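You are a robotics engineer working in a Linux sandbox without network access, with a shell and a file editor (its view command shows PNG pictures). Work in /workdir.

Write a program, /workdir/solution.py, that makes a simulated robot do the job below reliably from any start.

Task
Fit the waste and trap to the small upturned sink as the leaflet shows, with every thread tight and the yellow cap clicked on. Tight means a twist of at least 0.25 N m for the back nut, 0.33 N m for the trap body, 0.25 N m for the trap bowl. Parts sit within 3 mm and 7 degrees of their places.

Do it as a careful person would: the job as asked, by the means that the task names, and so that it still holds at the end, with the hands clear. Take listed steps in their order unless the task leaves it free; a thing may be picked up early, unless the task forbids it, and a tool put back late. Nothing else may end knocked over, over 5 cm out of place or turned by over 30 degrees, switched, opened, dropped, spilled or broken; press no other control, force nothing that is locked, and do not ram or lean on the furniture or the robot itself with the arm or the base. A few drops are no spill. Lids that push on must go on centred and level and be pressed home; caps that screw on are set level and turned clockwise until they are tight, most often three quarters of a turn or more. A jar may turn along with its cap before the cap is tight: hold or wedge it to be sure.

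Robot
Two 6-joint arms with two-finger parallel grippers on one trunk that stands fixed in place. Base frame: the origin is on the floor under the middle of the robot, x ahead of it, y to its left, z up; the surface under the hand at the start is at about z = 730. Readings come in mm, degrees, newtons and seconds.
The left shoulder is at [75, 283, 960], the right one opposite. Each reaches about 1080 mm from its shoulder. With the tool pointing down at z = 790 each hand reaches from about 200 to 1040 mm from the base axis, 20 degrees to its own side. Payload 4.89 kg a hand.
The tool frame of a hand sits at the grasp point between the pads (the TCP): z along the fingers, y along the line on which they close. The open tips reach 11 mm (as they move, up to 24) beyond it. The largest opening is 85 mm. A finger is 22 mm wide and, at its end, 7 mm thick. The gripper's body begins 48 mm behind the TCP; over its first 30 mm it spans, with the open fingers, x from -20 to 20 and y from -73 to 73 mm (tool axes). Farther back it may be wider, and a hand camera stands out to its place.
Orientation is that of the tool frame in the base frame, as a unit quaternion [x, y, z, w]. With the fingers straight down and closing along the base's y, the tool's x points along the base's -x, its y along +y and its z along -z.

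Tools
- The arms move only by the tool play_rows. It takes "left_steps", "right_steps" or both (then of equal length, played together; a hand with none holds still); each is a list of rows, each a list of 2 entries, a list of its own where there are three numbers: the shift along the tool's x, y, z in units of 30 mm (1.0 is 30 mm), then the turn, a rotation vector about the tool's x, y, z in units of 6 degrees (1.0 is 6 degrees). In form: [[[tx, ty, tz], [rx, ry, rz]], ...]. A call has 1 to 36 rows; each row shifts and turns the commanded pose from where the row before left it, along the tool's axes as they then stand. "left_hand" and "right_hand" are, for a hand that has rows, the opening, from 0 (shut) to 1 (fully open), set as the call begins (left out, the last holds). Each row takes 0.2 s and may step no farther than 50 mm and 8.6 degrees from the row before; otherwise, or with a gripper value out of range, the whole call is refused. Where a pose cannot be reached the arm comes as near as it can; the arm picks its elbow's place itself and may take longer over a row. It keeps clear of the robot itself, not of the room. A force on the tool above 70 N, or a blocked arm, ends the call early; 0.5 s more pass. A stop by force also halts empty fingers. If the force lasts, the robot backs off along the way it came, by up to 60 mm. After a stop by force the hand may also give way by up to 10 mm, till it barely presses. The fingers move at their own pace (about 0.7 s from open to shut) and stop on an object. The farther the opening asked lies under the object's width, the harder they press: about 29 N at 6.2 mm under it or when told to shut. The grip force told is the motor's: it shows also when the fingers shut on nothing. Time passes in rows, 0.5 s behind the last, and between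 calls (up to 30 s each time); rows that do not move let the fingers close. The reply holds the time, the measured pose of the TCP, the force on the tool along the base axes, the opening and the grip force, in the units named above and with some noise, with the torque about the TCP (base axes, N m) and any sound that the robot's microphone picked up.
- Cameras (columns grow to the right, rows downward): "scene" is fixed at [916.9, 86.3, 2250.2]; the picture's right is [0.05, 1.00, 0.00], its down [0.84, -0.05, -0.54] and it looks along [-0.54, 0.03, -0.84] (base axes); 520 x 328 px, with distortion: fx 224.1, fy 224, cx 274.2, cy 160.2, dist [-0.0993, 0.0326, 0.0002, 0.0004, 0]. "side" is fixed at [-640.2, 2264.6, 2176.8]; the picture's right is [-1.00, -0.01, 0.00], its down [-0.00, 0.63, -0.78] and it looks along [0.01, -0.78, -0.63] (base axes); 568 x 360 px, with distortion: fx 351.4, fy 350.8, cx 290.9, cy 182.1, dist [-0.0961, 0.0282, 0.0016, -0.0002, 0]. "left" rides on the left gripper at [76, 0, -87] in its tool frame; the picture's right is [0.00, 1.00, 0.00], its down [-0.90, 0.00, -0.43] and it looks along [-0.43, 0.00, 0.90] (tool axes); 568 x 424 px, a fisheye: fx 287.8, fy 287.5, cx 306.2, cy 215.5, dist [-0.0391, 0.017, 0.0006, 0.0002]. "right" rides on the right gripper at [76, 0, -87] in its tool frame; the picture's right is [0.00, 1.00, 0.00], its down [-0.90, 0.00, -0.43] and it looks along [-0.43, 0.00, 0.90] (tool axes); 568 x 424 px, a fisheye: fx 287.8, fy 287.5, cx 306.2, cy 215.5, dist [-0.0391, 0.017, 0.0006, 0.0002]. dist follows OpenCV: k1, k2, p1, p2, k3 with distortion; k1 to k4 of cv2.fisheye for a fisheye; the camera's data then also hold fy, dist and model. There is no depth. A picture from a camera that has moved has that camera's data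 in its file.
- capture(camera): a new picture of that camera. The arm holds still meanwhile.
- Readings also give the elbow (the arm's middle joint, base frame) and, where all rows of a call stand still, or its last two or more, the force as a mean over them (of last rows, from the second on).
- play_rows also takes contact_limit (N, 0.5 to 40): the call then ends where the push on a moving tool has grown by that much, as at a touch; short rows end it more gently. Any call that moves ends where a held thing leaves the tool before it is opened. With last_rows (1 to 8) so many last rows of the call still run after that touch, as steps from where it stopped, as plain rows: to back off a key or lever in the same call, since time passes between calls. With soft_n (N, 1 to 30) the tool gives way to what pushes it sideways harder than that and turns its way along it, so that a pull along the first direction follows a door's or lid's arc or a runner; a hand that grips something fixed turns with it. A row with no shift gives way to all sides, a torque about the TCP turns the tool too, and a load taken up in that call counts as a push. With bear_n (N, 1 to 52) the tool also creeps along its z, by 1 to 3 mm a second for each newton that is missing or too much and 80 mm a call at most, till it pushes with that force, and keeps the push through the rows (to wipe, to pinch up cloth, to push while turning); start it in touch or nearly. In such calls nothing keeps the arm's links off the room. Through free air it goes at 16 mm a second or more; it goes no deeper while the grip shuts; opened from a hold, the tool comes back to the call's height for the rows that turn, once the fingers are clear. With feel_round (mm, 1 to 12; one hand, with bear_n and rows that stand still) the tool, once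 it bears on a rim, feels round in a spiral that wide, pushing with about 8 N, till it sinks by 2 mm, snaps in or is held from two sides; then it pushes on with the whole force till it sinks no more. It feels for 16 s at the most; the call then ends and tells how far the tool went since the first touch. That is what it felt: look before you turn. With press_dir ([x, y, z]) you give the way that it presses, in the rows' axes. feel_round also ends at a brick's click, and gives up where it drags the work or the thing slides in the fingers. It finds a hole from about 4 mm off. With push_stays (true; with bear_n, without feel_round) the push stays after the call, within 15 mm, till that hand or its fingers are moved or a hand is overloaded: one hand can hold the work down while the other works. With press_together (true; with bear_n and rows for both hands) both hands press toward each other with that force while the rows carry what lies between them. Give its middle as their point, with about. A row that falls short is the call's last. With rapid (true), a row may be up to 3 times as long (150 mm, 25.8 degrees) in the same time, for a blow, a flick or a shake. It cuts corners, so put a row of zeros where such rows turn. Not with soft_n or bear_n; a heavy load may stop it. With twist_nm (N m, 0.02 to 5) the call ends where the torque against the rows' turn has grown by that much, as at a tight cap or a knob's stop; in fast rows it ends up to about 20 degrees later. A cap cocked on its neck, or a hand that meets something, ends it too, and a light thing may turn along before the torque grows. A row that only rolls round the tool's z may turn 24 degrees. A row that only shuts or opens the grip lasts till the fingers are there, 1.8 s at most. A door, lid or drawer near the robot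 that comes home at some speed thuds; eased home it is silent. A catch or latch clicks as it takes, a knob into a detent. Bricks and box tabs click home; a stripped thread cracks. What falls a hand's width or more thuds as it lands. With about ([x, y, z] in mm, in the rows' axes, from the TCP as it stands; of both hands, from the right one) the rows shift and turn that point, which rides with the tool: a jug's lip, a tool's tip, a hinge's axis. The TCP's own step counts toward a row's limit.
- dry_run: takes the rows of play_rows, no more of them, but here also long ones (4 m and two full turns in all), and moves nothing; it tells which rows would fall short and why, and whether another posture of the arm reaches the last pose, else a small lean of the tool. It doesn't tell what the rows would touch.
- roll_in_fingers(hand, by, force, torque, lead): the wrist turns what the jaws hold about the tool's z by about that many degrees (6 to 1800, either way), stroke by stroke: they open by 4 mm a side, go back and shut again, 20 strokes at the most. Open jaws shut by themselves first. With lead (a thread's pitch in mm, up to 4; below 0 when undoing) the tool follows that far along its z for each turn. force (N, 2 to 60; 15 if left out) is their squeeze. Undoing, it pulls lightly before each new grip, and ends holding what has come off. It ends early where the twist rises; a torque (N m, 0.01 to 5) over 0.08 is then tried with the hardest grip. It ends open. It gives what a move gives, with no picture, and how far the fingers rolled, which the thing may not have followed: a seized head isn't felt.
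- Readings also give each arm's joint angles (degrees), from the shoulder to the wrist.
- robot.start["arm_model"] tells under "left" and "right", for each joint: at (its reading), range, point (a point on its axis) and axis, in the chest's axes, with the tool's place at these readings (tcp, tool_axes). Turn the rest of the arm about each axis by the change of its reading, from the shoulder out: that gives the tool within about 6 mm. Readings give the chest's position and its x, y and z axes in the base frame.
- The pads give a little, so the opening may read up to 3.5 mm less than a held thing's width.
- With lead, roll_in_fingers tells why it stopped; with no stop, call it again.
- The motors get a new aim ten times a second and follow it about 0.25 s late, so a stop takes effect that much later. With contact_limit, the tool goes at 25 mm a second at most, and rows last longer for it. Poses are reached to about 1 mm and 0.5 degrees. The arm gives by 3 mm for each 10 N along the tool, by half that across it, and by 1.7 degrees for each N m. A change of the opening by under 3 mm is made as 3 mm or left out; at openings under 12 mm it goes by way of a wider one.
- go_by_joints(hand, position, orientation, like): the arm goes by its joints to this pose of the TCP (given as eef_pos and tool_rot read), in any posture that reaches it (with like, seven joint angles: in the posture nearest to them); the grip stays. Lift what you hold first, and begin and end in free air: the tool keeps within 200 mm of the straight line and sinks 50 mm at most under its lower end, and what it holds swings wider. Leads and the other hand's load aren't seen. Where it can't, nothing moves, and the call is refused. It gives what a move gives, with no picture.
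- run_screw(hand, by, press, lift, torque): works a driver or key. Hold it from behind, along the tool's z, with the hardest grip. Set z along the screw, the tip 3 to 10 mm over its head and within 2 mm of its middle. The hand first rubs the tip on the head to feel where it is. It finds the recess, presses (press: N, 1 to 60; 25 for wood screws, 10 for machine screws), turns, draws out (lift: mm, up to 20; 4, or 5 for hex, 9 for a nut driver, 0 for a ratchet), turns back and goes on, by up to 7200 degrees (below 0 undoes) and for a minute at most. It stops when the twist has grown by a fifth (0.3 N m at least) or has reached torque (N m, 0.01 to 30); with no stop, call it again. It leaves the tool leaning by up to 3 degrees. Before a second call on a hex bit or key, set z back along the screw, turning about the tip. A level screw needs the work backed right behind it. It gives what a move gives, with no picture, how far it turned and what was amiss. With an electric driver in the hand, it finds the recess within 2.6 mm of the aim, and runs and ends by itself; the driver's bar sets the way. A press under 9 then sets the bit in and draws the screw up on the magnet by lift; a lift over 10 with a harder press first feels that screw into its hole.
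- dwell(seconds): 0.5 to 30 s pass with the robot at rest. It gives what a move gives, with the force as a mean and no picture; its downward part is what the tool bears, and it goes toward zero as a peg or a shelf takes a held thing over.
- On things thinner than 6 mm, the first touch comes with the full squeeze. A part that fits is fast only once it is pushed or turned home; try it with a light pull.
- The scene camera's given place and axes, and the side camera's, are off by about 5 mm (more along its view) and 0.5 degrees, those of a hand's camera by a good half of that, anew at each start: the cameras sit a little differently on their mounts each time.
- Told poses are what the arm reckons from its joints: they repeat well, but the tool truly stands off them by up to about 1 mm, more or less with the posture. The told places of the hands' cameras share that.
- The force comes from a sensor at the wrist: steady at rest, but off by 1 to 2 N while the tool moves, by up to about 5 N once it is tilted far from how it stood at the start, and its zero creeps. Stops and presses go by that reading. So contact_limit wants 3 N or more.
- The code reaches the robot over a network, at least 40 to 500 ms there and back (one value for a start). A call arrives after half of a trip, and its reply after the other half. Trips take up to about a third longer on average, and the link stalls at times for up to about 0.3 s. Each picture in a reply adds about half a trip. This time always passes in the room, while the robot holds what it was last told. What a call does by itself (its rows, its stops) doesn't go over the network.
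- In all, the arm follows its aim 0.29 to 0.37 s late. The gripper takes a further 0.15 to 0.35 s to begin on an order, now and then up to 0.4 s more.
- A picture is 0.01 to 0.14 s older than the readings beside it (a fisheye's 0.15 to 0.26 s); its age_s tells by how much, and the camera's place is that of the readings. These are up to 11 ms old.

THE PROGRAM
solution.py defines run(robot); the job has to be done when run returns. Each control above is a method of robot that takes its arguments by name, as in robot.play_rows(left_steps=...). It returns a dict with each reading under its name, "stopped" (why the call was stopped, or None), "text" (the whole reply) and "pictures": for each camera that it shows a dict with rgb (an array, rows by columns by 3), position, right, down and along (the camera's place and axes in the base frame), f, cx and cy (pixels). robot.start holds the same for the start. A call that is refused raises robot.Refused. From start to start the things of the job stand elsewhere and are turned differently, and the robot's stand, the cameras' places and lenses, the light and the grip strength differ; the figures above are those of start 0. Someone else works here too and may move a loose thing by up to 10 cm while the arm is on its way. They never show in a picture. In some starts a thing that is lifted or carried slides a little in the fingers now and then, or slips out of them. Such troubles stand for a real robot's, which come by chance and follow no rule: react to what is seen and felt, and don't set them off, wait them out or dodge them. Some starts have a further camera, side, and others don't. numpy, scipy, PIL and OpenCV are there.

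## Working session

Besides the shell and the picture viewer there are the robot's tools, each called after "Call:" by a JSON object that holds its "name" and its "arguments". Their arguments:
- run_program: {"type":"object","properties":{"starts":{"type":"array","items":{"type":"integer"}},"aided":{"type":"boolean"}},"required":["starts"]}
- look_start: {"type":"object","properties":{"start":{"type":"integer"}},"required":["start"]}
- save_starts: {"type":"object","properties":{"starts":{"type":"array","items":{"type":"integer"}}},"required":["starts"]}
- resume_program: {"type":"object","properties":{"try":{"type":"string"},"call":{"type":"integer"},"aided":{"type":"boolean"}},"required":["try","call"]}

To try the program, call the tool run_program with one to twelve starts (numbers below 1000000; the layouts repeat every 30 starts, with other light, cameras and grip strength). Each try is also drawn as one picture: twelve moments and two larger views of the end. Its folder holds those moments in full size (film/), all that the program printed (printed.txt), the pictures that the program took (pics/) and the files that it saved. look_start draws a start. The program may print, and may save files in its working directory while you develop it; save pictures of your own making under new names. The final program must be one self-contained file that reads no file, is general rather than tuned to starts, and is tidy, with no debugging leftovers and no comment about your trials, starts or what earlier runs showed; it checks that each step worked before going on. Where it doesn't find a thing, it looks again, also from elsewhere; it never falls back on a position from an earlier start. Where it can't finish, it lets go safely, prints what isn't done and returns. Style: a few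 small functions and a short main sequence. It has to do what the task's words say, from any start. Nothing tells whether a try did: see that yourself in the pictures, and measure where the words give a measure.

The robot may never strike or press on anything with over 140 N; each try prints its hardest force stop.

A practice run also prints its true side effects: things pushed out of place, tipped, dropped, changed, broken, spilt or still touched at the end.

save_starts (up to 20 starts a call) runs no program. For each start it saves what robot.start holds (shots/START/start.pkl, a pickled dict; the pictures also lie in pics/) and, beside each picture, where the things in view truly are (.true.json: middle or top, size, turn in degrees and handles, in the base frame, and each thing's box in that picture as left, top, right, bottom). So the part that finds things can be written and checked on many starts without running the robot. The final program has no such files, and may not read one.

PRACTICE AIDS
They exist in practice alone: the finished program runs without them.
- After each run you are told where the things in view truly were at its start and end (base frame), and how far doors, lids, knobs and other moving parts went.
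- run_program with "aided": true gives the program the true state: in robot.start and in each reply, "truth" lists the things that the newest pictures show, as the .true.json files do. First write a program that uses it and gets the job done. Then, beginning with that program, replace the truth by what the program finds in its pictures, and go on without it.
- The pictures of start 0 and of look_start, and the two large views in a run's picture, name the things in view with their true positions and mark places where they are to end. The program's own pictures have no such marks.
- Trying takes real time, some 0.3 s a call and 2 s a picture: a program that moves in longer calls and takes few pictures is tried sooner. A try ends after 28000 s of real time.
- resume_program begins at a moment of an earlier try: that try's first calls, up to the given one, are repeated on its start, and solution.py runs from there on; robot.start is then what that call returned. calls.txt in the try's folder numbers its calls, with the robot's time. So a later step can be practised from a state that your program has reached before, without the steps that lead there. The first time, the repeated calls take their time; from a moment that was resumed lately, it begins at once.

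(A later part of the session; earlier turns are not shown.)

```bash
cd /workdir; cat src/c_view.py src/d_arm.py
```

```text
# ---------------------------------------------------------------- pictures

def sample(image, pixels):
    """The image's values at an array of (column, row) places."""
    if not pixels.size:
        return np.zeros(pixels.shape[:-1] + image.shape[2:])
    flat = pixels.reshape(len(pixels), -1, 2).astype(np.float32)
    values = cv2.remap(image, flat, None, cv2.INTER_LINEAR, borderMode=cv2.BORDER_REPLICATE)
    return values.reshape(pixels.shape[:-1] + image.shape[2:])


class View:
    """A picture of a hand's camera, with the pixels that the gripper leaves free."""

    def __init__(self, picture, hand, width, mount):
        self.lens, self.hand = picture, hand
        self.told = shift(picture["position"])
        self.told[:3, :3] = np.transpose([picture["right"], picture["down"], picture["along"]])
        self.remount(mount)
        rgb = picture["rgb"].astype(np.float32)
        rows, columns = np.indices(rgb.shape[:2])
        free = (np.hypot(columns - picture["cx"], rows - picture["cy"]) < 1.01 * picture["f"]).astype(np.uint8)
        free[[0, -1]] = free[:, [0, -1]] = 0
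        for block in hand_blocks(width)[:-2]:
            edges = (block[:, None, None] + block[:, None] * np.array([0, 1, 2])[:, None]) / np.array([1, 2, 3])[:, None]
            pixels = self.project(moved(hand, edges.reshape(-1, 3)))
            cv2.fillConvexPoly(free, cv2.convexHull(pixels.astype(np.int32)), 0)
        self.free = cv2.erode(free, np.ones((7, 7), np.uint8)).astype(np.float32)
        self.image = cv2.GaussianBlur(rgb, (0, 0), 0.7) / white_of(rgb[self.free > 0])
        slope = norm(self.image[:, 2:] - self.image[:, :-2], axis=2)
        self.grain = np.percentile(slope[self.free[:, 1:-1] > 0], 35) + 0.004
        logs = np.log(cv2.GaussianBlur(self.image, (0, 0), 0.8) + 0.03)
        self.colours = np.dstack([logs.mean(2), logs[..., 0] - logs[..., 1], logs[..., 2] - logs[..., 1]])
        self.strokes, self.likes = self.stroke_map(), {}

    def stroke_map(self):
        """Thin edges as cosine and sine of twice their normal's angle, then the free pixels and the edges' strength."""
        across, down = (cv2.Sobel(self.image, -1, k, 1 - k) / 4 for k in (1, 0))
        doubled = np.dstack([(across ** 2 - down ** 2).sum(2), 2 * (across * down).sum(2)])
        doubled = cv2.GaussianBlur(doubled, (0, 0), 0.8)
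        slope = np.sqrt(norm(doubled, axis=2))
        rise = np.maximum(slope - cv2.GaussianBlur(slope, (0, 0), 2.5) - 0.2 * self.grain, 0) ** 2
        strength = (rise / (rise + (0.6 * self.grain) ** 2) * self.free)[..., None]
        return cv2.GaussianBlur(np.dstack([unit(doubled) * strength, self.free, strength]).astype(np.float32), (0, 0), 1.7)

    def remount(self, mount):
        self.camera = self.told @ mount
        self.eye = self.camera[:3, 3]

    def project(self, points):
        x, y, z = (self.camera[:3, :3].T @ (points.reshape(-1, 3) - self.eye).T).astype(np.float32)
        lens, aside = self.lens, np.sqrt(x * x + y * y) + 1e-6
        angle = np.arctan2(aside, z)
        scale = angle * np.polyval(np.float32([*lens["dist"][::-1], 1]), np.minimum(angle, 1.3) ** 2) / aside
        pixels = np.stack([x * scale * lens["f"] + lens["cx"], y * scale * lens["fy"] + lens["cy"]], -1)
        return pixels.reshape(*points.shape[:-1], 2)

    def shows(self, points, pixels, others, skin=1.0):
        seen = sample(self.free, pixels) > 0.9
        for other in others:
            back = inv(other.pose)
            seen &= ~other.shape.hides(moved(back, points), moved(back, self.eye), skin)
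        return seen

    def likeness(self, part):
        """How much each pixel looks like the part's colour, from 0 to 1."""
        if part.colour not in self.likes:
            tint = norm(part.colour[1:])
            off = abs(self.colours - np.float32(part.colour))
            off[..., 0] = np.maximum(off[..., 0] - (0.6 if tint > 0.2 else 0.3), 0)
            self.likes[part.colour] = np.exp(-0.5 * off ** 2 @ np.float32([0.2, 0.15 + 0.12 * tint, 0.17 + 0.12 * tint]) ** -2)
        return self.likes[part.colour]

    def outline(self, shape, pose, others=()):
        """The shape's edges that show in this picture: points, pixels and normals in the picture."""
        points, tangents = shape.outline(moved(inv(pose), self.eye))
        points, tangents = moved(pose, points), tangents @ pose[:3, :3].T
        pixels = self.project(points)
        seen = np.flatnonzero(self.shows(points, pixels, others))
        cell = 0.85 * shape.spacing * self.lens["f"] / norm(pose[:3, 3] - self.eye)
        seen = seen[np.unique(pixels[seen] // cell @ (1, 4096), return_index=True)[1]]
        normals = unit(self.project(points + tangents / 2) - pixels)[:, ::-1] * (1, -1)
        return points[seen], pixels[seen], normals[seen]

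    def edges(self, pixels, normals, reach):
        """For each pixel, how far along its normal the likeliest edge lies, and how clear it is (0 to 1)."""
        steps = np.arange(-reach - 4, reach + 4.1, 0.5)
        line = pixels[:, None] + steps[:, None] * normals[:, None]
        along = normals[:, None, ::-1] * (1, -1)
        profile = sum(sample(self.image, line + side * along) for side in (-1.7, 0, 1.7)) / 3
        slope = norm(profile[:, 4:] - profile[:, :-4], axis=2)
        before, ridge, after = slope[:, 5:-7], slope[:, 6:-6], slope[:, 7:-5]
        rise = np.maximum(ridge - np.minimum(slope[:, :-12], slope[:, 12:]), 0) ** 2
        clear = rise / (rise + (2 * self.grain) ** 2) * ((ridge >= before) & (ridge > after))
        best = np.arange(len(pixels)), np.argmax(clear * rise ** 0.15 * np.exp(-2 * (steps[8:-8] / reach) ** 2), axis=1)
        fine = (after - before)[best] / np.maximum((2 * ridge - before - after)[best], 1e-6) / 4
        return steps[8:-8][best[1]] + np.clip(fine, -0.25, 0.25), clear[best]

    def measure(self, shape, pose, reach, others=()):
        """Edge points, how each one's pixel moves with it, its miss in pixels, and its weight."""
        points, pixels, normals = self.outline(shape, pose, others)
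        miss, clear = self.edges(pixels, normals, reach)
        pull = ((self.project(points[:, None] + np.eye(3) / 10) - pixels[:, None]) * normals[:, None]).sum(-1) * 10
        return points, pull, miss, clear / (1 + (3 * miss / reach) ** 2)


def white_of(colours):
    """The colour of the grey surfaces, which are the brighter of the least tinted pixels."""
    colours = colours[::7]
    tint = (colours.max(1) - colours.min(1)) / (colours.max(1) + 1)
    plain = colours[(tint < 0.33) & (colours[:, 1] > 0.5 * np.percentile(colours[:, 1], 90))]
    return np.median(plain if len(plain) > 100 else colours, axis=0) + 1


def fit(shape, pose, views, slack=(10, 10, 10, 20, 20, 20), reaches=(8, 6, 4, 3, 2, 2), others=()):
    """Move a shape until its edges lie on those of the pictures; slack is how far it may be off, by axis."""
    change, stiffness = np.zeros(6), np.diag(1 / np.square(slack))
    for reach in reaches:
        points, pull, miss, weight = map(np.concatenate, zip(*(view.measure(shape, pose, reach, others) for view in views)))
        jacobian = np.hstack([pull, np.radians(cross(points - pose[:3, 3], pull))])
        weighted = jacobian.T * weight / reach ** 2
        step = np.linalg.solve(weighted @ jacobian + stiffness, weighted @ miss - stiffness @ change)
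        change += step
        pose = shift(step[:3]) @ turn(step[3:], 1, pose[:3, 3]) @ pose
    return pose


def calibrate(shape, pose, views):
    """The camera's true seat on its mount, and the shape's pose, from several views of an upright shape."""
    mount, change = np.eye(4), np.zeros(9)
    stiffness = np.diag(1 / np.square([30, 30, 30, 3, 3, 3, 0.3, 0.3, 0.3]))
    for reach in (14, 10, 8, 6, 4, 3, 2, 2, 2):
        matrix, vector = stiffness.copy(), -stiffness @ change
        for view in views:
            points, pull, miss, weight = view.measure(shape, pose, reach)
            axes = view.camera[:3, :3]
            jacobian = np.hstack([pull, -pull @ axes, -np.radians(cross(points - view.eye, pull)) @ axes])
            weighted = jacobian.T * weight / reach ** 2
            matrix, vector = matrix + weighted @ jacobian, vector + weighted @ miss
        step = np.linalg.solve(matrix, vector)
        change += step
        pose, mount = shift(step[:3]) @ pose, mount @ shift(step[3:6]) @ turn(step[6:], 1)
        for view in views:
            view.remount(mount)
    return mount, pose


# ---------------------------------------------------------------- finding

STEP = 3.0


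def grade(part, pose, views, others=()):
    """How well a pose explains the pictures, from 0 to 1: by edges in all directions, and by colour."""
    core, likes, shown, due = moved(pose, part.shape.core), [], 0, 12
    for view in views:
        _, pixels, normals = view.outline(part.shape, pose, others)
        miss, clear = view.edges(pixels, normals, 3)
        shown += math.sqrt(abs(np.linalg.det(normals.T * (clear / (1 + miss ** 2)) @ normals)))
        due += math.sqrt(abs(np.linalg.det(normals.T @ normals)))
        pixels = view.project(core)
        likes += list(sample(view.likeness(part), pixels)[view.shows(core, pixels, others)])
    likes = sorted(likes)[len(likes) // 4:]
    return shown / due * math.sqrt(sum(likes) / (len(likes) + 2))


def resting_turns(part):
    """Poses over the origin in which the part rests on the plane z = 0."""
    for tilt in part.rests:
        spins = (0,) if part.round or tilt % 180 == 0 else (-90, 90)
        full = 180 if part.reversible and part.round else 360
        yaws = (0,) if part.round and tilt % 180 == 0 else range(0, full, 12 if part.shape.radius > 30 else 30)
        for yaw, spin in product(yaws, spins):
            pose = turn(Z, yaw) @ turn(Y, tilt) @ turn(Z, spin)
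            yield shift(-Z * moved(pose, part.shape.skin)[:, 2].min()) @ pose


def lattice(low, high, step=STEP):
    xs, ys = np.meshgrid(*(np.arange(a, b + step / 2, step) for a, b in zip(low[:2], high[:2])), indexing="ij")
    return np.dstack([xs, ys, 0 * xs])


def likely_spots(part, views, places, others, count):
    """The places of a lattice round which most curved edges of the part's colour show."""
    points = (places + Z * min(part.shape.length[0] / 2, 25)).reshape(-1, 3)
    size = 2 * round(min(part.shape.radius + 4, 42) / STEP) + 1
    disc = cv2.getStructuringElement(cv2.MORPH_ELLIPSE, (size, size)).astype(float)
    total, seen = 0, 0.3 * disc.sum()
    for view in views:
        pixels = view.project(points)
        like = view.likeness(part)
        strokes = view.strokes * cv2.dilate(cv2.blur(like, (3, 3)), np.ones((7, 7)))[..., None]
        shown = view.shows(points, pixels, others, skin=-4)
        layers = np.c_[sample(strokes, pixels), sample(like, pixels), shown] * shown[:, None]
        sums = cv2.filter2D(layers.reshape(*places.shape[:2], -1), -1, disc, borderType=cv2.BORDER_CONSTANT)
        curved = sums[..., 3] - norm(sums[..., :2], axis=2)
        total = total + (curved + 0.02 * sums[..., 4]) * np.sqrt(abs(sums[..., 4]) / disc.sum())
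        seen = seen + sums[..., 5]
    heat = cv2.GaussianBlur(total / seen, (0, 0), size / 6)
    spots, floor = [], 0.2 * heat.max()
    while len(spots) < count and heat.max() > floor:
        spots.append(places[np.unravel_index(heat.argmax(), heat.shape)])
        heat[norm((places - spots[-1])[..., :2], axis=2) < 36] = 0
    return spots


def best_shift(part, pose, shifts, views, others):
    """The shift of a pose that lays its outline best on the pictures' edges: its score and the pose."""
    edges, likes, seen = 0, 0, 20
    for view in views:
        points, _, normals = (values[::2] for values in view.outline(part.shape, pose, others))
        strokes = sample(view.strokes, view.project(points + shifts[:, None]))
        edges = edges + strokes[..., 0] @ (normals ** 2 @ (1, -1)) + strokes[..., 1] @ (2 * normals.prod(1))
        core = moved(pose, part.shape.core[::1 + len(part.shape.core) // 16])
        likes = likes + sample(view.likeness(part), view.project(core + shifts[:, None])).mean(1) * strokes[..., 2].sum(1)
        seen = seen + strokes[..., 2].sum(1)
    scores = edges / seen * np.sqrt(likes / seen)
    return scores.max(), shift(shifts[scores.argmax()]) @ pose


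def ranked(entries):
    return sorted(entries, key=lambda entry: -entry[0])


def settle(part, pose, views, level, others, leans):
    """Fit a pose and the best of its leaning neighbours; the graded poses that are possible."""
    shifts = np.array(list(product(range(-9, 10, 3), range(-9, 10, 3), range(-9, 13, 3))), float)
    tipped = [turn(turn(Z, yaw + lean)[:3, 0], lean, pose[:3, 3]) @ pose for lean in leans for yaw in range(0, 360, 45)]
    starts = [start for _, start in ranked(best_shift(part, one, shifts, views, others) for one in tipped)[:3]]
    fitted = [fit(part.shape, start, views, others=others) for start in [pose] + starts]
    return [(grade(part, one, views, others), one) for one in fitted if plausible(part, one, level, others)]


def search(part, views, spots, level, others):
    """Graded poses of the part near the spots, the best first: tried lying flat, then leaning, then turned over."""
    flat = []
    for spot in spots:
        shifts = lattice([-27] * 2, [27] * 2).reshape(-1, 3)
        shifts[:, 2] = level(spot + shifts) - spot[2]
        rough = ranked(best_shift(part, shift(spot) @ rest, shifts, views, others) for rest in resting_turns(part))
        kinds = [round(pose[2, 2], 1) for _, pose in rough]
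        flat += [(grade(part, fit(part.shape, pose, views, others=others), views, others), pose)
                 for k, (_, pose) in enumerate(rough) if k < 4 or kinds[k] not in kinds[:k]]
    flat = ranked(flat)[:10]
    found = [entry for score, pose in flat if score > 0.3 * flat[0][0]
             for entry in settle(part, pose, views, level, others, (16, 30))]
    for change in (turn(X, 180), turn(Z, 180), np.eye(4)) if found else ():
        found += settle(part, ranked(found)[0][1] @ change, views, level, others, (9,))
    return ranked(found)


def plausible(part, pose, level, others):
    """Whether the part would neither float nor sink into something."""
    skin = moved(pose, part.shape.skin)
    gap = (skin[:, 2] - level(skin)).min()
    nearest = min(other.shape.distance(moved(inv(other.pose), np.r_[skin, moved(pose, part.shape.core)])).min() for other in others)
    return gap > -10 and min(gap, nearest + 8) < 14 and nearest > -3.2
# ---------------------------------------------------------------- arms

STILL = [[0, 0, 0], [0, 0, 0]]
WRIST_RANGE = 168


class Arm:
    """One arm: its readings, its kinematics and its moves."""

    def __init__(self, robot, side):
        self.robot, self.side = robot, side
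        self.outward = 1 if side == "left" else -1
        self.model = {key: np.array(value) for key, value in robot.start["arm_model"][side].items()}
        self.chest = shift(robot.start["chest position"])
        self.wrist_sense = round(self.model["axis"][6] @ self.model["tool_axes"][2])
        self.mount = np.eye(4)
        self.read(robot.start)
        self.aim = self.pose

    def read(self, reply):
        self.pose = shift(reply[self.side + "_eef_pos"])
        self.pose[:3, :3] = Rotation.from_quat(reply[self.side + "_tool_rot"]).as_matrix()
        self.force = np.array(reply[self.side + "_ft_force"])
        self.torque = np.array(reply[self.side + "_ft_torque"])
        self.width = reply[self.side + "_grip_width"]
        self.squeeze = reply[self.side + "_grasp_force"]
        self.joints = np.array(reply[self.side + "_joint angles"])
        self.text = reply["text"]

    def chain(self, joints):
        """The tool's pose, and a point on each joint with its axis, at these joint angles."""
        link, points, axes = self.chest, [], []
        for point, axis, change in zip(self.model["point"], self.model["axis"], joints - self.model["at"]):
            points.append(moved(link, point))
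            axes.append(link[:3, :3] @ axis)
            link = link @ turn(axis, change, point)
        tool = shift(self.model["tcp"])
        tool[:3, :3] = self.model["tool_axes"].T
        return link @ tool, np.array(points), np.array(axes)

    def solve(self, goal):
        """The joint angles that reach a pose, or None."""
        joints = self.model["at"].copy()
        for _ in range(40):
            tool, points, axes = self.chain(joints)
            spin = np.radians(rotation_vector(goal @ inv(tool)))
            error = np.r_[(goal[:3, 3] - tool[:3, 3]) / 300, spin]
            if norm(error) < 2e-3:
                joints[6] = wrapped(joints[6])
                low, high = self.model["range"][:6].T
                inside = np.all((joints[:6] >= np.minimum(low + 4, 0)) & (joints[:6] <= np.maximum(high - 4, 0)))
                return joints if inside and joints[3] > 20 and abs(joints[6]) < WRIST_RANGE else None
            jacobian = np.hstack([cross(axes, tool[:3, 3] - points) / 300, axes]).T
            step = np.degrees(np.linalg.solve(jacobian.T @ jacobian + 1e-3 * np.eye(7), jacobian.T @ error))
            step[:6] /= max(1, abs(step[:6]).max() / 20)
            joints += step
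        return None

    def play(self, rows, opening=None, **options):
        """Play rows and tell whether a limit ended them. The aim follows what was commanded."""
        for first in range(0, len(rows), 36):
            call = {self.side + "_steps": rows[first:first + 36], **options}
            if opening is not None and first == 0:
                call[self.side + "_hand"] = float(np.clip(opening / 85, 0, 1))
            reply = self.robot.play_rows(**call)
            self.read(reply)
            if reply["stopped"] or "bear_n" in options:
                self.aim = self.pose
            if reply["stopped"]:
                return reply["stopped"]
            if "bear_n" not in options:
                for step, spin in rows[first:first + 36]:
                    self.aim = self.aim @ shift(np.multiply(step, 30)) @ turn(spin, 6)
        if norm(self.force) < 3:
            spin = rotation_vector(self.pose @ inv(self.aim))
            self.aim = shift((self.pose - self.aim)[:3, 3] / 2) @ turn(spin, 0.4, self.aim[:3, 3]) @ self.aim
        return None

    def rows(self, start, goal, stride=45.0, wrist=None):
        """Rows along the straight line; wrist is about how far the last joint has to turn."""
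        swing = aligning(Z, (inv(start) @ goal)[:3, 2])
        roll = heading(inv(start) @ goal)
        if wrist is not None:
            roll += 360 * round((wrist * self.wrist_sense - roll) / 360)
        lean, way = rotation_vector(swing), (goal - start)[:3, 3]
        count = max(1, math.ceil(max(norm(way) / stride, (norm(lean) + abs(roll)) / 8.2)))
        rows, last = [], start
        for part in np.arange(1, count + 1) / count:
            pose = shift(way * part) @ start @ turn(lean, part) @ turn(Z, roll * part)
            step = inv(last) @ pose
            rows.append([(step[:3, 3] / 30).tolist(), (rotation_vector(step) / 6).tolist()])
            last = pose
        return rows

    def move(self, goal, stride=45.0, **options):
        return self.play(self.rows(self.aim, goal, stride), **options)

    def travel(self, goal, height, opening=None):
        """Go to a pose by way of a safe height."""
        joints = self.solve(goal)
        if joints is None:
            raise Trouble("a pose is out of the %s arm's reach" % self.side)
        top = max(height, goal[2, 3])
        first = shift(Z * max(0, top - self.aim[2, 3])) @ self.aim
        second = shift(Z * (top - goal[2, 3])) @ goal
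        rows = self.rows(self.aim, first) if top > self.aim[2, 3] + 1 else []
        rows += self.rows(first if rows else self.aim, second, wrist=joints[6] - self.joints[6])
        rows += self.rows(second, goal) if top > goal[2, 3] + 1 else []
        stopped = self.play(rows, opening)
        if stopped or norm((self.pose - goal)[:3, 3]) > 8:
            self.aim = self.pose
            raise Trouble("the %s arm did not arrive: %s" % (self.side, stopped or "it fell short"))

    def grip(self, opening):
        return self.play([STILL], opening)
```

```bash
cd /workdir; cat dev/collect.py dev/lib.py; cat dev/t_search.py
```

```text
import pickle, time
def run(robot):
    L, R = Arm(robot, 'left'), Arm(robot, 'right')
    T = {}
    for t in robot.start['truth']:
        T.setdefault(t['name'], []).append(t)
    data = dict(truth=robot.start['truth'], views=[])
    S = np.array(T['small upturned sink'][0]['centre'], float) * [1, 1, 0]
    t0 = time.time()
    def shot(A, goal, tag, height=1000):
        try:
            A.travel(goal, height if norm((goal - A.aim)[:2, 3]) > 150 else 0)
        except Trouble as e:
            print(tag, e); return
        A.play([STILL])
        rep = robot.capture(camera=A.side)
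        data['views'].append(dict(tag=tag, side=A.side, pic=rep['pictures'][A.side], pose=A.pose, w=A.width, truth=rep.get('truth')))
    def at(point, yaw, offset, tilt=0):
        return shift(point) @ turn(Z, yaw) @ turn(Y, -tilt) @ DOWN @ shift(-np.array(offset, float))
    def park(A):
        A.travel(hand_down([450, 500 if A is L else -400, 1120], 0), 1100)
    park(R)
    names = {L: ['rubber washer', 'overflow collar', 'back nut', 'tail seal'], R: ['trap body', 'dip tube', 'trap seal', 'trap bowl', 'blanking cap']}
    for A in (L, R):
        s = A.outward
        if A is L:
            shot(A, hand_down([470, 0, 1200], 0), 'overview')
        top = S + Z * 882
        for yaw, tilt in ((-120, 0), (-40, 0), (40, 0), (120, 0), (80, 30), (-80, 30)):
            shot(A, at(top, yaw, (25, 0, 75), tilt), 'tail', 0)
        mid = S + [0, s * 275, 740]
        for yaw, off in ((-90, (-10, 0, 260)), (0, (-10, 0, 260)), (90, (-10, 0, 260))):
            shot(A, at(mid, yaw, off), 'survey')
        for n in names[A]:
            c = np.array(T[n][0]['centre'], float)
            for yaw in ((-60, 60) if names[A].index(n) % 2 else (60, -60)):
                off = (15, 0, 120 if T[n][0]['size'][2] > 40 else 105)
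                if c[0] - S[0] > 130: off = (15, 0, 135)
                shot(A, at(c, yaw, off), n, 950)
        park(A)
    pickle.dump(data, open('data.pkl', 'wb'))
    print('views', len(data['views']), 'real', round(time.time() - t0))
import sys, pickle, glob, time
sys.path.insert(0,'/workdir/dev')
_src=''.join(open(f).read() for f in sorted(glob.glob('/workdir/src/*.py')))
open('/tmp/all.py','w').write(_src)
exec(compile(_src,'/tmp/all.py','exec'))
from geo import grid, save, bright, load
np.set_printoptions(precision=2,suppress=True,linewidth=200)
STARTS=[0,2,31,33,34,35,37,38,39,43,44,54,56,57]
def mk(v,mount=np.eye(4)): return View(v['pic'],v['pose'],v['w'],mount)
def tr(d,name): return [t for t in d['truth'] if t['name']==name][0]
def crop(view,centre,items,half=45,size=300,raw=False):
    c=view.project(np.array(centre,float)); h=half*view.lens['f']/norm(centre-view.eye); k=size/(2*h)
    M=np.array([[k,0,size/2-k*c[0]],[0,k,size/2-k*c[1]]])
    im=np.clip(view.lens['rgb']/np.percentile(view.lens['rgb'],99)*255,0,255)*(0.6+0.4*view.free[...,None])
    im=cv2.warpAffine(im.astype(np.uint8),M,(size,size),flags=cv2.INTER_CUBIC)
    for shape,pose in items:
        for p in view.outline(shape,pose)[1]@M[:,:2].T+M[:,2]:
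            cv2.circle(im,(int(p[0]*16),int(p[1]*16)),16,(255,0,255),-1,cv2.LINE_AA,4)
    return im
from lib import *
cal=load('/workdir/data/cal.pkl')
NAME={'lower washer':'rubber washer','yellow cap':'blanking cap'}
OFF={'overflow collar':15.5,'trap body':-2.7}
SINK=Shape(pipe(-65.5,0,19.4,15.5),filling=[pipe(-142,-140,125),pipe(-142,-110,112),pipe(-110,-80,105),pipe(-80,-70,98),pipe(-70,-65.5,88,15.5)],spacing=2)
def one(n):
    d=load(f'/workdir/data/{n}.pkl'); out=[]; ims={}; P={}
    S=cal[n,'left'][1][:3,3]; sink=Part('sink',SINK,(0,0,0),pose=shift(S))
    def level(p):
        r=p-S; return np.where((abs(r[...,0])<150)&(abs(r[...,1])<320),740.,730.)
    parts=kit(); others=[sink]
    for side,idx in (('left',[0,3,4,1]),('right',[7,9,5,8,6])):
        s=1 if side=='left' else -1
        V=[mk(v,cal[n,side][0]) for v in d['views'] if v['side']==side and v['tag']=='survey']
        places=lattice(S+[-185,min(0,s*460),0],S+[210,max(0,s*460),0],3.); places[...,2]=level(places)
        for i in idx:
            p=parts[i]; name=NAME.get(p.name,p.name); t0=time.time()
            spots=likely_spots(p,V,places,others,8)
            g,pose=(search(p,V,spots,level,others)+[(0,None)])[0]; t1=time.time()-t0
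            T=[t for t in d['truth'] if t['name']==name]
            first=pose
            def err(pose):
                if pose is None: return 'NONE'
                c=moved(pose,X*OFF.get(name,0)); t=min(T,key=lambda t:norm(c-t['centre']))
                tilt=angle_between(pose[:3,2],Z)
                dt=min(abs(tilt-t['tilt']),abs(180-tilt-t['tilt']) if p.reversible else 999)
                return f"{norm(c-t['centre']):5.1f} dt {dt:3.0f}"+(' BAD' if norm(c-t['centre'])>(14 if pose is first else 4) or dt>(8 if pose is not first else 200) else '    ')
            k=np.argmin([norm((sp-T[0]['centre'])[:2]) for sp in spots])
            C=[mk(v,cal[n,side][0]) for v in d['views'] if v['tag']==name]
            sp=np.array(T[0]['centre'],float)+[5,-4,0]; sp[2]=level(sp); t0=time.time()
            g2,pose2=(search(p,C,[sp],level,others)+[(0,None)])[0]
            out.append(f"{n:2} {p.name:16} tilt {T[0]['tilt']:3} spot {k}/{len(spots)} {norm((spots[k]-T[0]['centre'])[:2]):3.0f} survey {g:.2f} {err(pose)} {t1:4.1f}s  close {g2:.2f} {err(pose2)} {time.time()-t0:.1f}s")
            P[p.name]=pose,pose2
            if pose2 is not None: p.pose=pose2; others.append(p)
    return out,P
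if __name__=='__main__':
    from multiprocessing import Pool
    cv2.setNumThreads(1)
    st=eval(sys.argv[1]) if len(sys.argv)>1 else STARTS
    R=Pool(2).map(one,st,1)
    open('/tmp/search.txt','w').write('\n'.join(sorted(sum((r[0] for r in R),[]),key=lambda l:l[3:19]))+'\n')
    pickle.dump({n:r[1] for n,r in zip(st,R)},open('/workdir/data/found.pkl','wb'))
```

```bash
cd /workdir; cat dev/base.py; cat lastlog.sh; echo; wc -l dev/e*.py; nproc; free -g | head -2; head -c 3000 tab.txt
```

```text
import numpy as np, cv2, json, pickle, math
from scipy.spatial.transform import Rotation as Rot

def rotz(d): return Rot.from_euler('z', d, degrees=True).as_matrix()
def roty(d): return Rot.from_euler('y', d, degrees=True).as_matrix()
def rotx(d): return Rot.from_euler('x', d, degrees=True).as_matrix()
DOWN = np.diag([-1., 1., -1.])

class Arm:
    def __init__(s, robot, side, st):
        s.r, s.side, s.st = robot, side, st
        s.sync()
    def sync(s): s.cp, s.cR = s.p, s.R
    def upd(s, rep):
        s.st.update(rep); return rep
    @property
    def p(s): return np.array(s.st[s.side + '_eef_pos'], float)
    @property
    def R(s): return Rot.from_quat(s.st[s.side + '_tool_rot']).as_matrix()
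    @property
    def F(s): return np.array(s.st[s.side + '_ft_force'], float)
    @property
    def T(s): return np.array(s.st[s.side + '_ft_torque'], float)
    @property
    def w(s): return s.st[s.side + '_grip_width']
    @property
    def q(s): return s.st[s.side + '_joint angles']
    def rows(s, p0, R0, p1, R1, step=40., turn=8.):
        rv = Rot.from_matrix(R0.T @ R1).as_rotvec()
        n = max(1, math.ceil(max(np.linalg.norm(p1 - p0) / step, np.degrees(np.linalg.norm(rv)) / turn)))
        out = []
        for i in range(n):
            Ri = R0 @ Rot.from_rotvec(rv * i / n).as_matrix()
            out.append([list(map(float, Ri.T @ (p1 - p0) / n / 30)), list(map(float, np.degrees(rv) / n / 6))])
        return out
    def play(s, rows, hand=None, **kw):
        rep = None
        for i in range(0, len(rows), 36):
            k = dict(kw); k[s.side + '_steps'] = rows[i:i + 36]
            if hand is not None and i == 0: k[s.side + '_hand'] = float(np.clip(hand / 85., 0, 1))
            rep = s.upd(s.r.play_rows(**k))
            if rep['stopped']: print('  stopped:', rep['stopped'][:90]); s.sync(); break
            for t, r in rows[i:i + 36]:
                s.cp = s.cp + s.cR @ np.array(t, float) * 30
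                s.cR = s.cR @ Rot.from_rotvec(np.radians(np.array(r, float) * 6)).as_matrix()
            if 'bear_n' in kw or 'soft_n' in kw: s.sync()
        return rep
    def go(s, p=None, R=None, hand=None, step=40., turn=8., **kw):
        p = s.cp if p is None else np.array(p, float)
        R = s.cR if R is None else R
        return s.play(s.rows(s.cp, s.cR, p, R, step, turn), hand, **kw)
    def roll(s, deg, per=12., dz=0., **kw):
        n = max(1, math.ceil(abs(deg) / per))
        return s.play([[[0, 0, dz / n / 30], [0, 0, deg / n / 6]]] * n, **kw)
    def still(s, n=2, hand=None, **kw):
        return s.play([[[0, 0, 0], [0, 0, 0]]] * n, hand, **kw)
    def pic(s, name=None):
        rep = s.upd(s.r.capture(camera=s.side))
        pic = rep['pictures'][s.side]
        if name:
            pickle.dump(dict(pic=pic, p=s.p, R=s.R, truth=rep.get('truth'), w=s.w), open(name + '.pkl', 'wb'))
        return pic
    def cam_to(s, c, R, **kw):
        return s.go(np.array(c, float) - R @ np.array([76, 0, -87.]), R, **kw)

def truth(rep, name):
    t = rep.get('truth')
    if isinstance(t, dict): t = t.get('things', t)
    return [x for x in t if x['name'] == name]

CAM = np.array([-0.43, 0, 0.9]); CAM /= np.linalg.norm(CAM)
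def tip(w): return math.sqrt(57.1**2 - (w / 2 - 4.9)**2) - 33.3
def show(A, tag, *names):
    t = A.st.get('truth') or []
    s = '; '.join(f"{x['name'].split()[-1]} {[int(v) for v in x['centre']]} y{x['yaw']:.0f} t{x['tilt']}" for x in t if x['name'] in names)
    print(f"[{A.st['time_s']:.0f}] {tag}: p{A.p.tolist()} w{A.w} g{A.st[A.side+'_grasp_force']} F{A.F.tolist()} T{A.T.tolist()} q7 {A.q[6]} | {s}")
def extra(rep):
    keys = ('time_s', 'head pan', 'left_', 'right_', 'chest', 'left j', 'right j')
    for l in rep['text'].split('\n'):
        if not l.startswith(keys + ('stopped in',)): print('    >', l)
def view(A, c, dist, tilt, yaw=0, name=None):
    Rt = rotz(yaw) @ roty(25.5 - tilt) @ DOWN
    A.cam_to(np.array(c) - Rt @ CAM * dist, Rt); A.still(2)
    if name: return A.pic(name)

import builtins
_LOG = open('log.txt', 'w')
def print(*a, **k): builtins.print(*a, file=_LOG, flush=True, **k)

def precise(A, p, R=None, n=2):
    A.go(p, R)
    for i in range(n):
        e = A.p - A.cp
        A.cp = A.cp + 0.7 * e
        A.cR = Rot.from_rotvec(0.7 * Rot.from_matrix(A.R @ A.cR.T).as_rotvec()).as_matrix() @ A.cR
        if np.linalg.norm(e) < 0.35: break
        A.go(p, R)
#!/bin/bash
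n=$(ls runs | tail -1 | cut -d_ -f1); for d in runs/${n}_*; do echo "== $d"; cat $d/log.txt | cut -c1-${1:-220}; tail -8 $d/printed.txt; done

   14 dev/e1.py
   23 dev/e10.py
   23 dev/e11.py
   27 dev/e12.py
   18 dev/e13.py
   12 dev/e14.py
   37 dev/e15.py
   13 dev/e16.py
   14 dev/e17.py
   29 dev/e2.py
   20 dev/e3.py
   35 dev/e4.py
   11 dev/e5.py
   21 dev/e6.py
   23 dev/e7.py
   30 dev/e8.py
   16 dev/e9.py
  366 total
2
               total        used        free      shared  buff/cache   available
Mem:               3           0           3           0           0           3
== 0 L [697.9, 354.9, 1053.2] R [543.3, -295.9, 1095.9] [0.1, -0.0, 959.9] [] ['stopped', 'text', 'time_s', 'left_eef_pos', 'left_tool_rot', 'left_ft_force', 'left_ft_torque', 'left_grip_width', 'left_grasp_force', 'left_joint angles', 'left_elbow', 'right_eef_pos', 'right_tool_rot', 'right_ft_force', 'right_ft_torque', 'right_grip_width', 'right_grasp_force', 'right_joint angles', 'right_elbow', 'chest position', 'chest axes', 'pictures', 'arm_model']
   back nut               [655.0, 278.0, 742.0] [55.0, 55.0, 14.0] 21.0 12 [728.0, 756.0] 
   blanking cap           [627.0, -357.0, 749.0] [22.0, 22.0, 18.0] 175.0 0 [740.0, 758.0] 
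   dip tube               [421.0, -277.0, 775.0] [27.0, 27.0, 70.0] -121.0 0 [740.0, 810.0] 
   overflow collar        [598.0, 134.0, 751.0] [84.0, 53.0, 22.0] 71.0 0 [740.0, 762.0] 
   palm brush             [780.0, 675.0, 774.0] [49.0, 49.0, 68.0] 90.0 0 [740.0, 808.0] 
   rubber washer          [470.0, 120.0, 751.0] [57.0, 57.0, 5.0] -90.0 0 [749.0, 754.0] 
   rubber washer          [470.0, 205.0, 751.0] [57.0, 57.0, 5.0] -90.0 0 [749.0, 754.0] 
   small upturned sink    [570.0, -65.0, 811.0] [251.0, 251.0, 142.0] -90.0 0 [740.0, 882.0] 
   tail seal              [692.0, 121.0, 745.0] [38.0, 38.0, 11.0] -24.0 0 [740.0, 751.0] 
   trap body              [450.0, -366.0, 766.0] [131.0, 55.0, 66.0] -36.0 90 [715.0, 817.0] 
   trap bowl              [589.0, -268.0, 764.0] [56.0, 56.0, 48.0] 178.0 0 [740.0, 788.0] 
   trap seal              [670.0, -250.0, 751.0] [57.0, 57.0, 5.0] -90.0 0 [749.0, 754.0] 
   wooden parts board     [570.0, -65.0, 742.0] [640.0, 300.0, 24.0] -90.0 0 [730.0, 754.0] 
== 1 L [650.5, 432.2, 1084.6] R [551.2, -100.9, 1094.9] [-0.1, -0.1, 960.0] [] 
   back nut               [563.0, 396.0, 737.0] [55.0, 55.0, 14.0] 13.0 0 [730.0, 744.0] 
   blanking cap           [570.0, -283.0, 749.0] [22.0, 22.0, 18.0] 148.0 0 [740.0, 758.0] 
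   dip tube               [753.0, -237.0, 775.0] [27.0, 27.0, 70.0] -111.0 0 [740.0, 810.0] 
   overflow collar        [631.0, 220.0, 751.0] [84.0, 53.0, 22.0] 0.0 0 [740.0, 762.0] 
   rubber washer          [520.0, 220.0, 751.0] [57.0, 57.0, 5.0] -90.0 0 [749.0, 754.0] 
   rubber washer          [520.0, 305.0, 751.0] [57.0, 57.0, 5.0] -90.0 0 [749.0, 754.0] 
   small upturned sink    [620.0, 35.0, 811.0] [251.0, 251.0, 142.0] -90.0 0 [740.0, 882.0] 
   tail seal              [765.0, 231.0, 745.0] [38.0, 38.0, 11.0] 100.0 0 [740.0, 751.0] 
   trap body              [475.0, -263.0, 766.0] [131.0, 55.0, 66.0] -90.0 90 [718.0, 815.0] 
   trap bowl              [644.0, -234.0, 764.0] [56.0, 56.0, 48.0] 175.0 0 [740.0, 788.0] 
   trap seal              [720.0, -150.0, 751.0] [57.0, 57.0, 5.0] -90.0 0 [749.0, 754.0] 
   wooden parts board     [620.0, 35.0, 742.0] [640.0, 300.0, 24.0] -90.0 0 [730.0, 754.0] 
== 2 L [609.2, 278.4, 1096.8] R [659.6, -288.7, 1046.6] [-0.1, 0.0, 960.0] [] 
   back nut               [489.0, 283.0, 742.0] [55.0, 55.0, 14.0] -28.0 11 [728.0, 756.0] 
   b
```

```bash
cd /workdir; cat dev/e17.py; cat dev/e12.py | head -80
```

```text
def run(robot):
    st = dict(robot.start)
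    L, R = Arm(robot, 'left', st), Arm(robot, 'right', st)
    c = np.array([520., -100, 1080])
    R.go(c, rotz(90) @ DOWN)
    L.go(L.cp + [0, 60, 60])
    Rt = rotz(-90) @ roty(25.5 - 90) @ DOWN
    L.cam_to(c + [0, 300, 50], Rt); L.still(2)
    def shot(n):
        pic = L.pic(); pickle.dump(dict(pic=pic, p=R.p, R=R.R, w=R.w), open(n + '.pkl', 'wb'))
    for w in (85, 55, 25, 0):
        R.still(2, hand=w); shot(f'front{w}'); R.pic(f'own{w}')
    R.go(c, DOWN); R.still(2, hand=55); shot('side')
    R.go(c - [0, 0, 120], DOWN); shot('wrist')
def run(robot):
    st = dict(robot.start)
    L, R = Arm(robot, 'left', st), Arm(robot, 'right', st)
    S = np.array([421.3, -115, 0.])
    N = ('trap body', 'trap seal', 'small upturned sink')
    Rt = rotz(90-14) @ DOWN
    c = np.array([520, -300, 0.])
    R.go(c + [0, 0, 1000], Rt); precise(R, c + [0, 0, 830], Rt); R.still(1, hand=68); R.pic('ts0')
    R.go(c + [0, 0, 747.5 + tip(56)], step=20)
    for w in (56, 53, 50):
        R.still(1, hand=w); show(R, 'seal', *N); R.pic(f'ts{w}')
    R.go(c + [0, 0, 1000]); precise(R, S + [0, 0, 990], Rt); R.pic('ts_over'); L.pic('obs1'); show(R, 'over', *N)
    R.go(S + [0, 0, 965], step=8); R.pic('ts_over2'); show(R, 'over2', *N)
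    R.go(S + [0, 0, 935], step=4, contact_limit=3); show(R, 'down', *N); L.pic('obs2'); R.pic('ts_down')
    R.still(1, hand=68); R.go(R.cp + [0, 0, 60]); show(R, 'up', *N); L.pic('obs3'); R.pic('top3')
    N = ('trap body', 'trap bowl', 'trap seal', 'small upturned sink')
    c = np.array([428, -466, 0.])
    R.go(R.cp + [0, 0, 30]); R.go(c + [0, 0, 1000], Rt); precise(R, c + [0, 0, 830], Rt); R.still(1, hand=75); R.pic('bowl0')
    R.go(c + [0, 0, 778 - 22 + tip(56)], step=20); R.still(1, hand=42); show(R, 'bowl', *N)
    R.go(c + [0, 0, 1030]); precise(R, S + [0, 0, 1020], Rt); R.pic('bowl_over'); L.pic('obs4'); show(R, 'over', *N)
    R.go(S + [0, 0, 960], step=4, contact_limit=5); show(R, 'down', *N); L.pic('obs5')
    R.still(2, bear_n=8); show(R, 'bear', *N)
    for k in range(8):
        R.roll(180, per=12, twist_nm=0.2, bear_n=8); show(R, 'r', *N)
        if st['stopped']: return
        z = R.p[2]
        R.go(R.cp + [0, 0, 1]); R.still(1, hand=70); R.roll(-180, per=24); precise(R, S + [0, 0, z]); R.still(1, hand=42)
```

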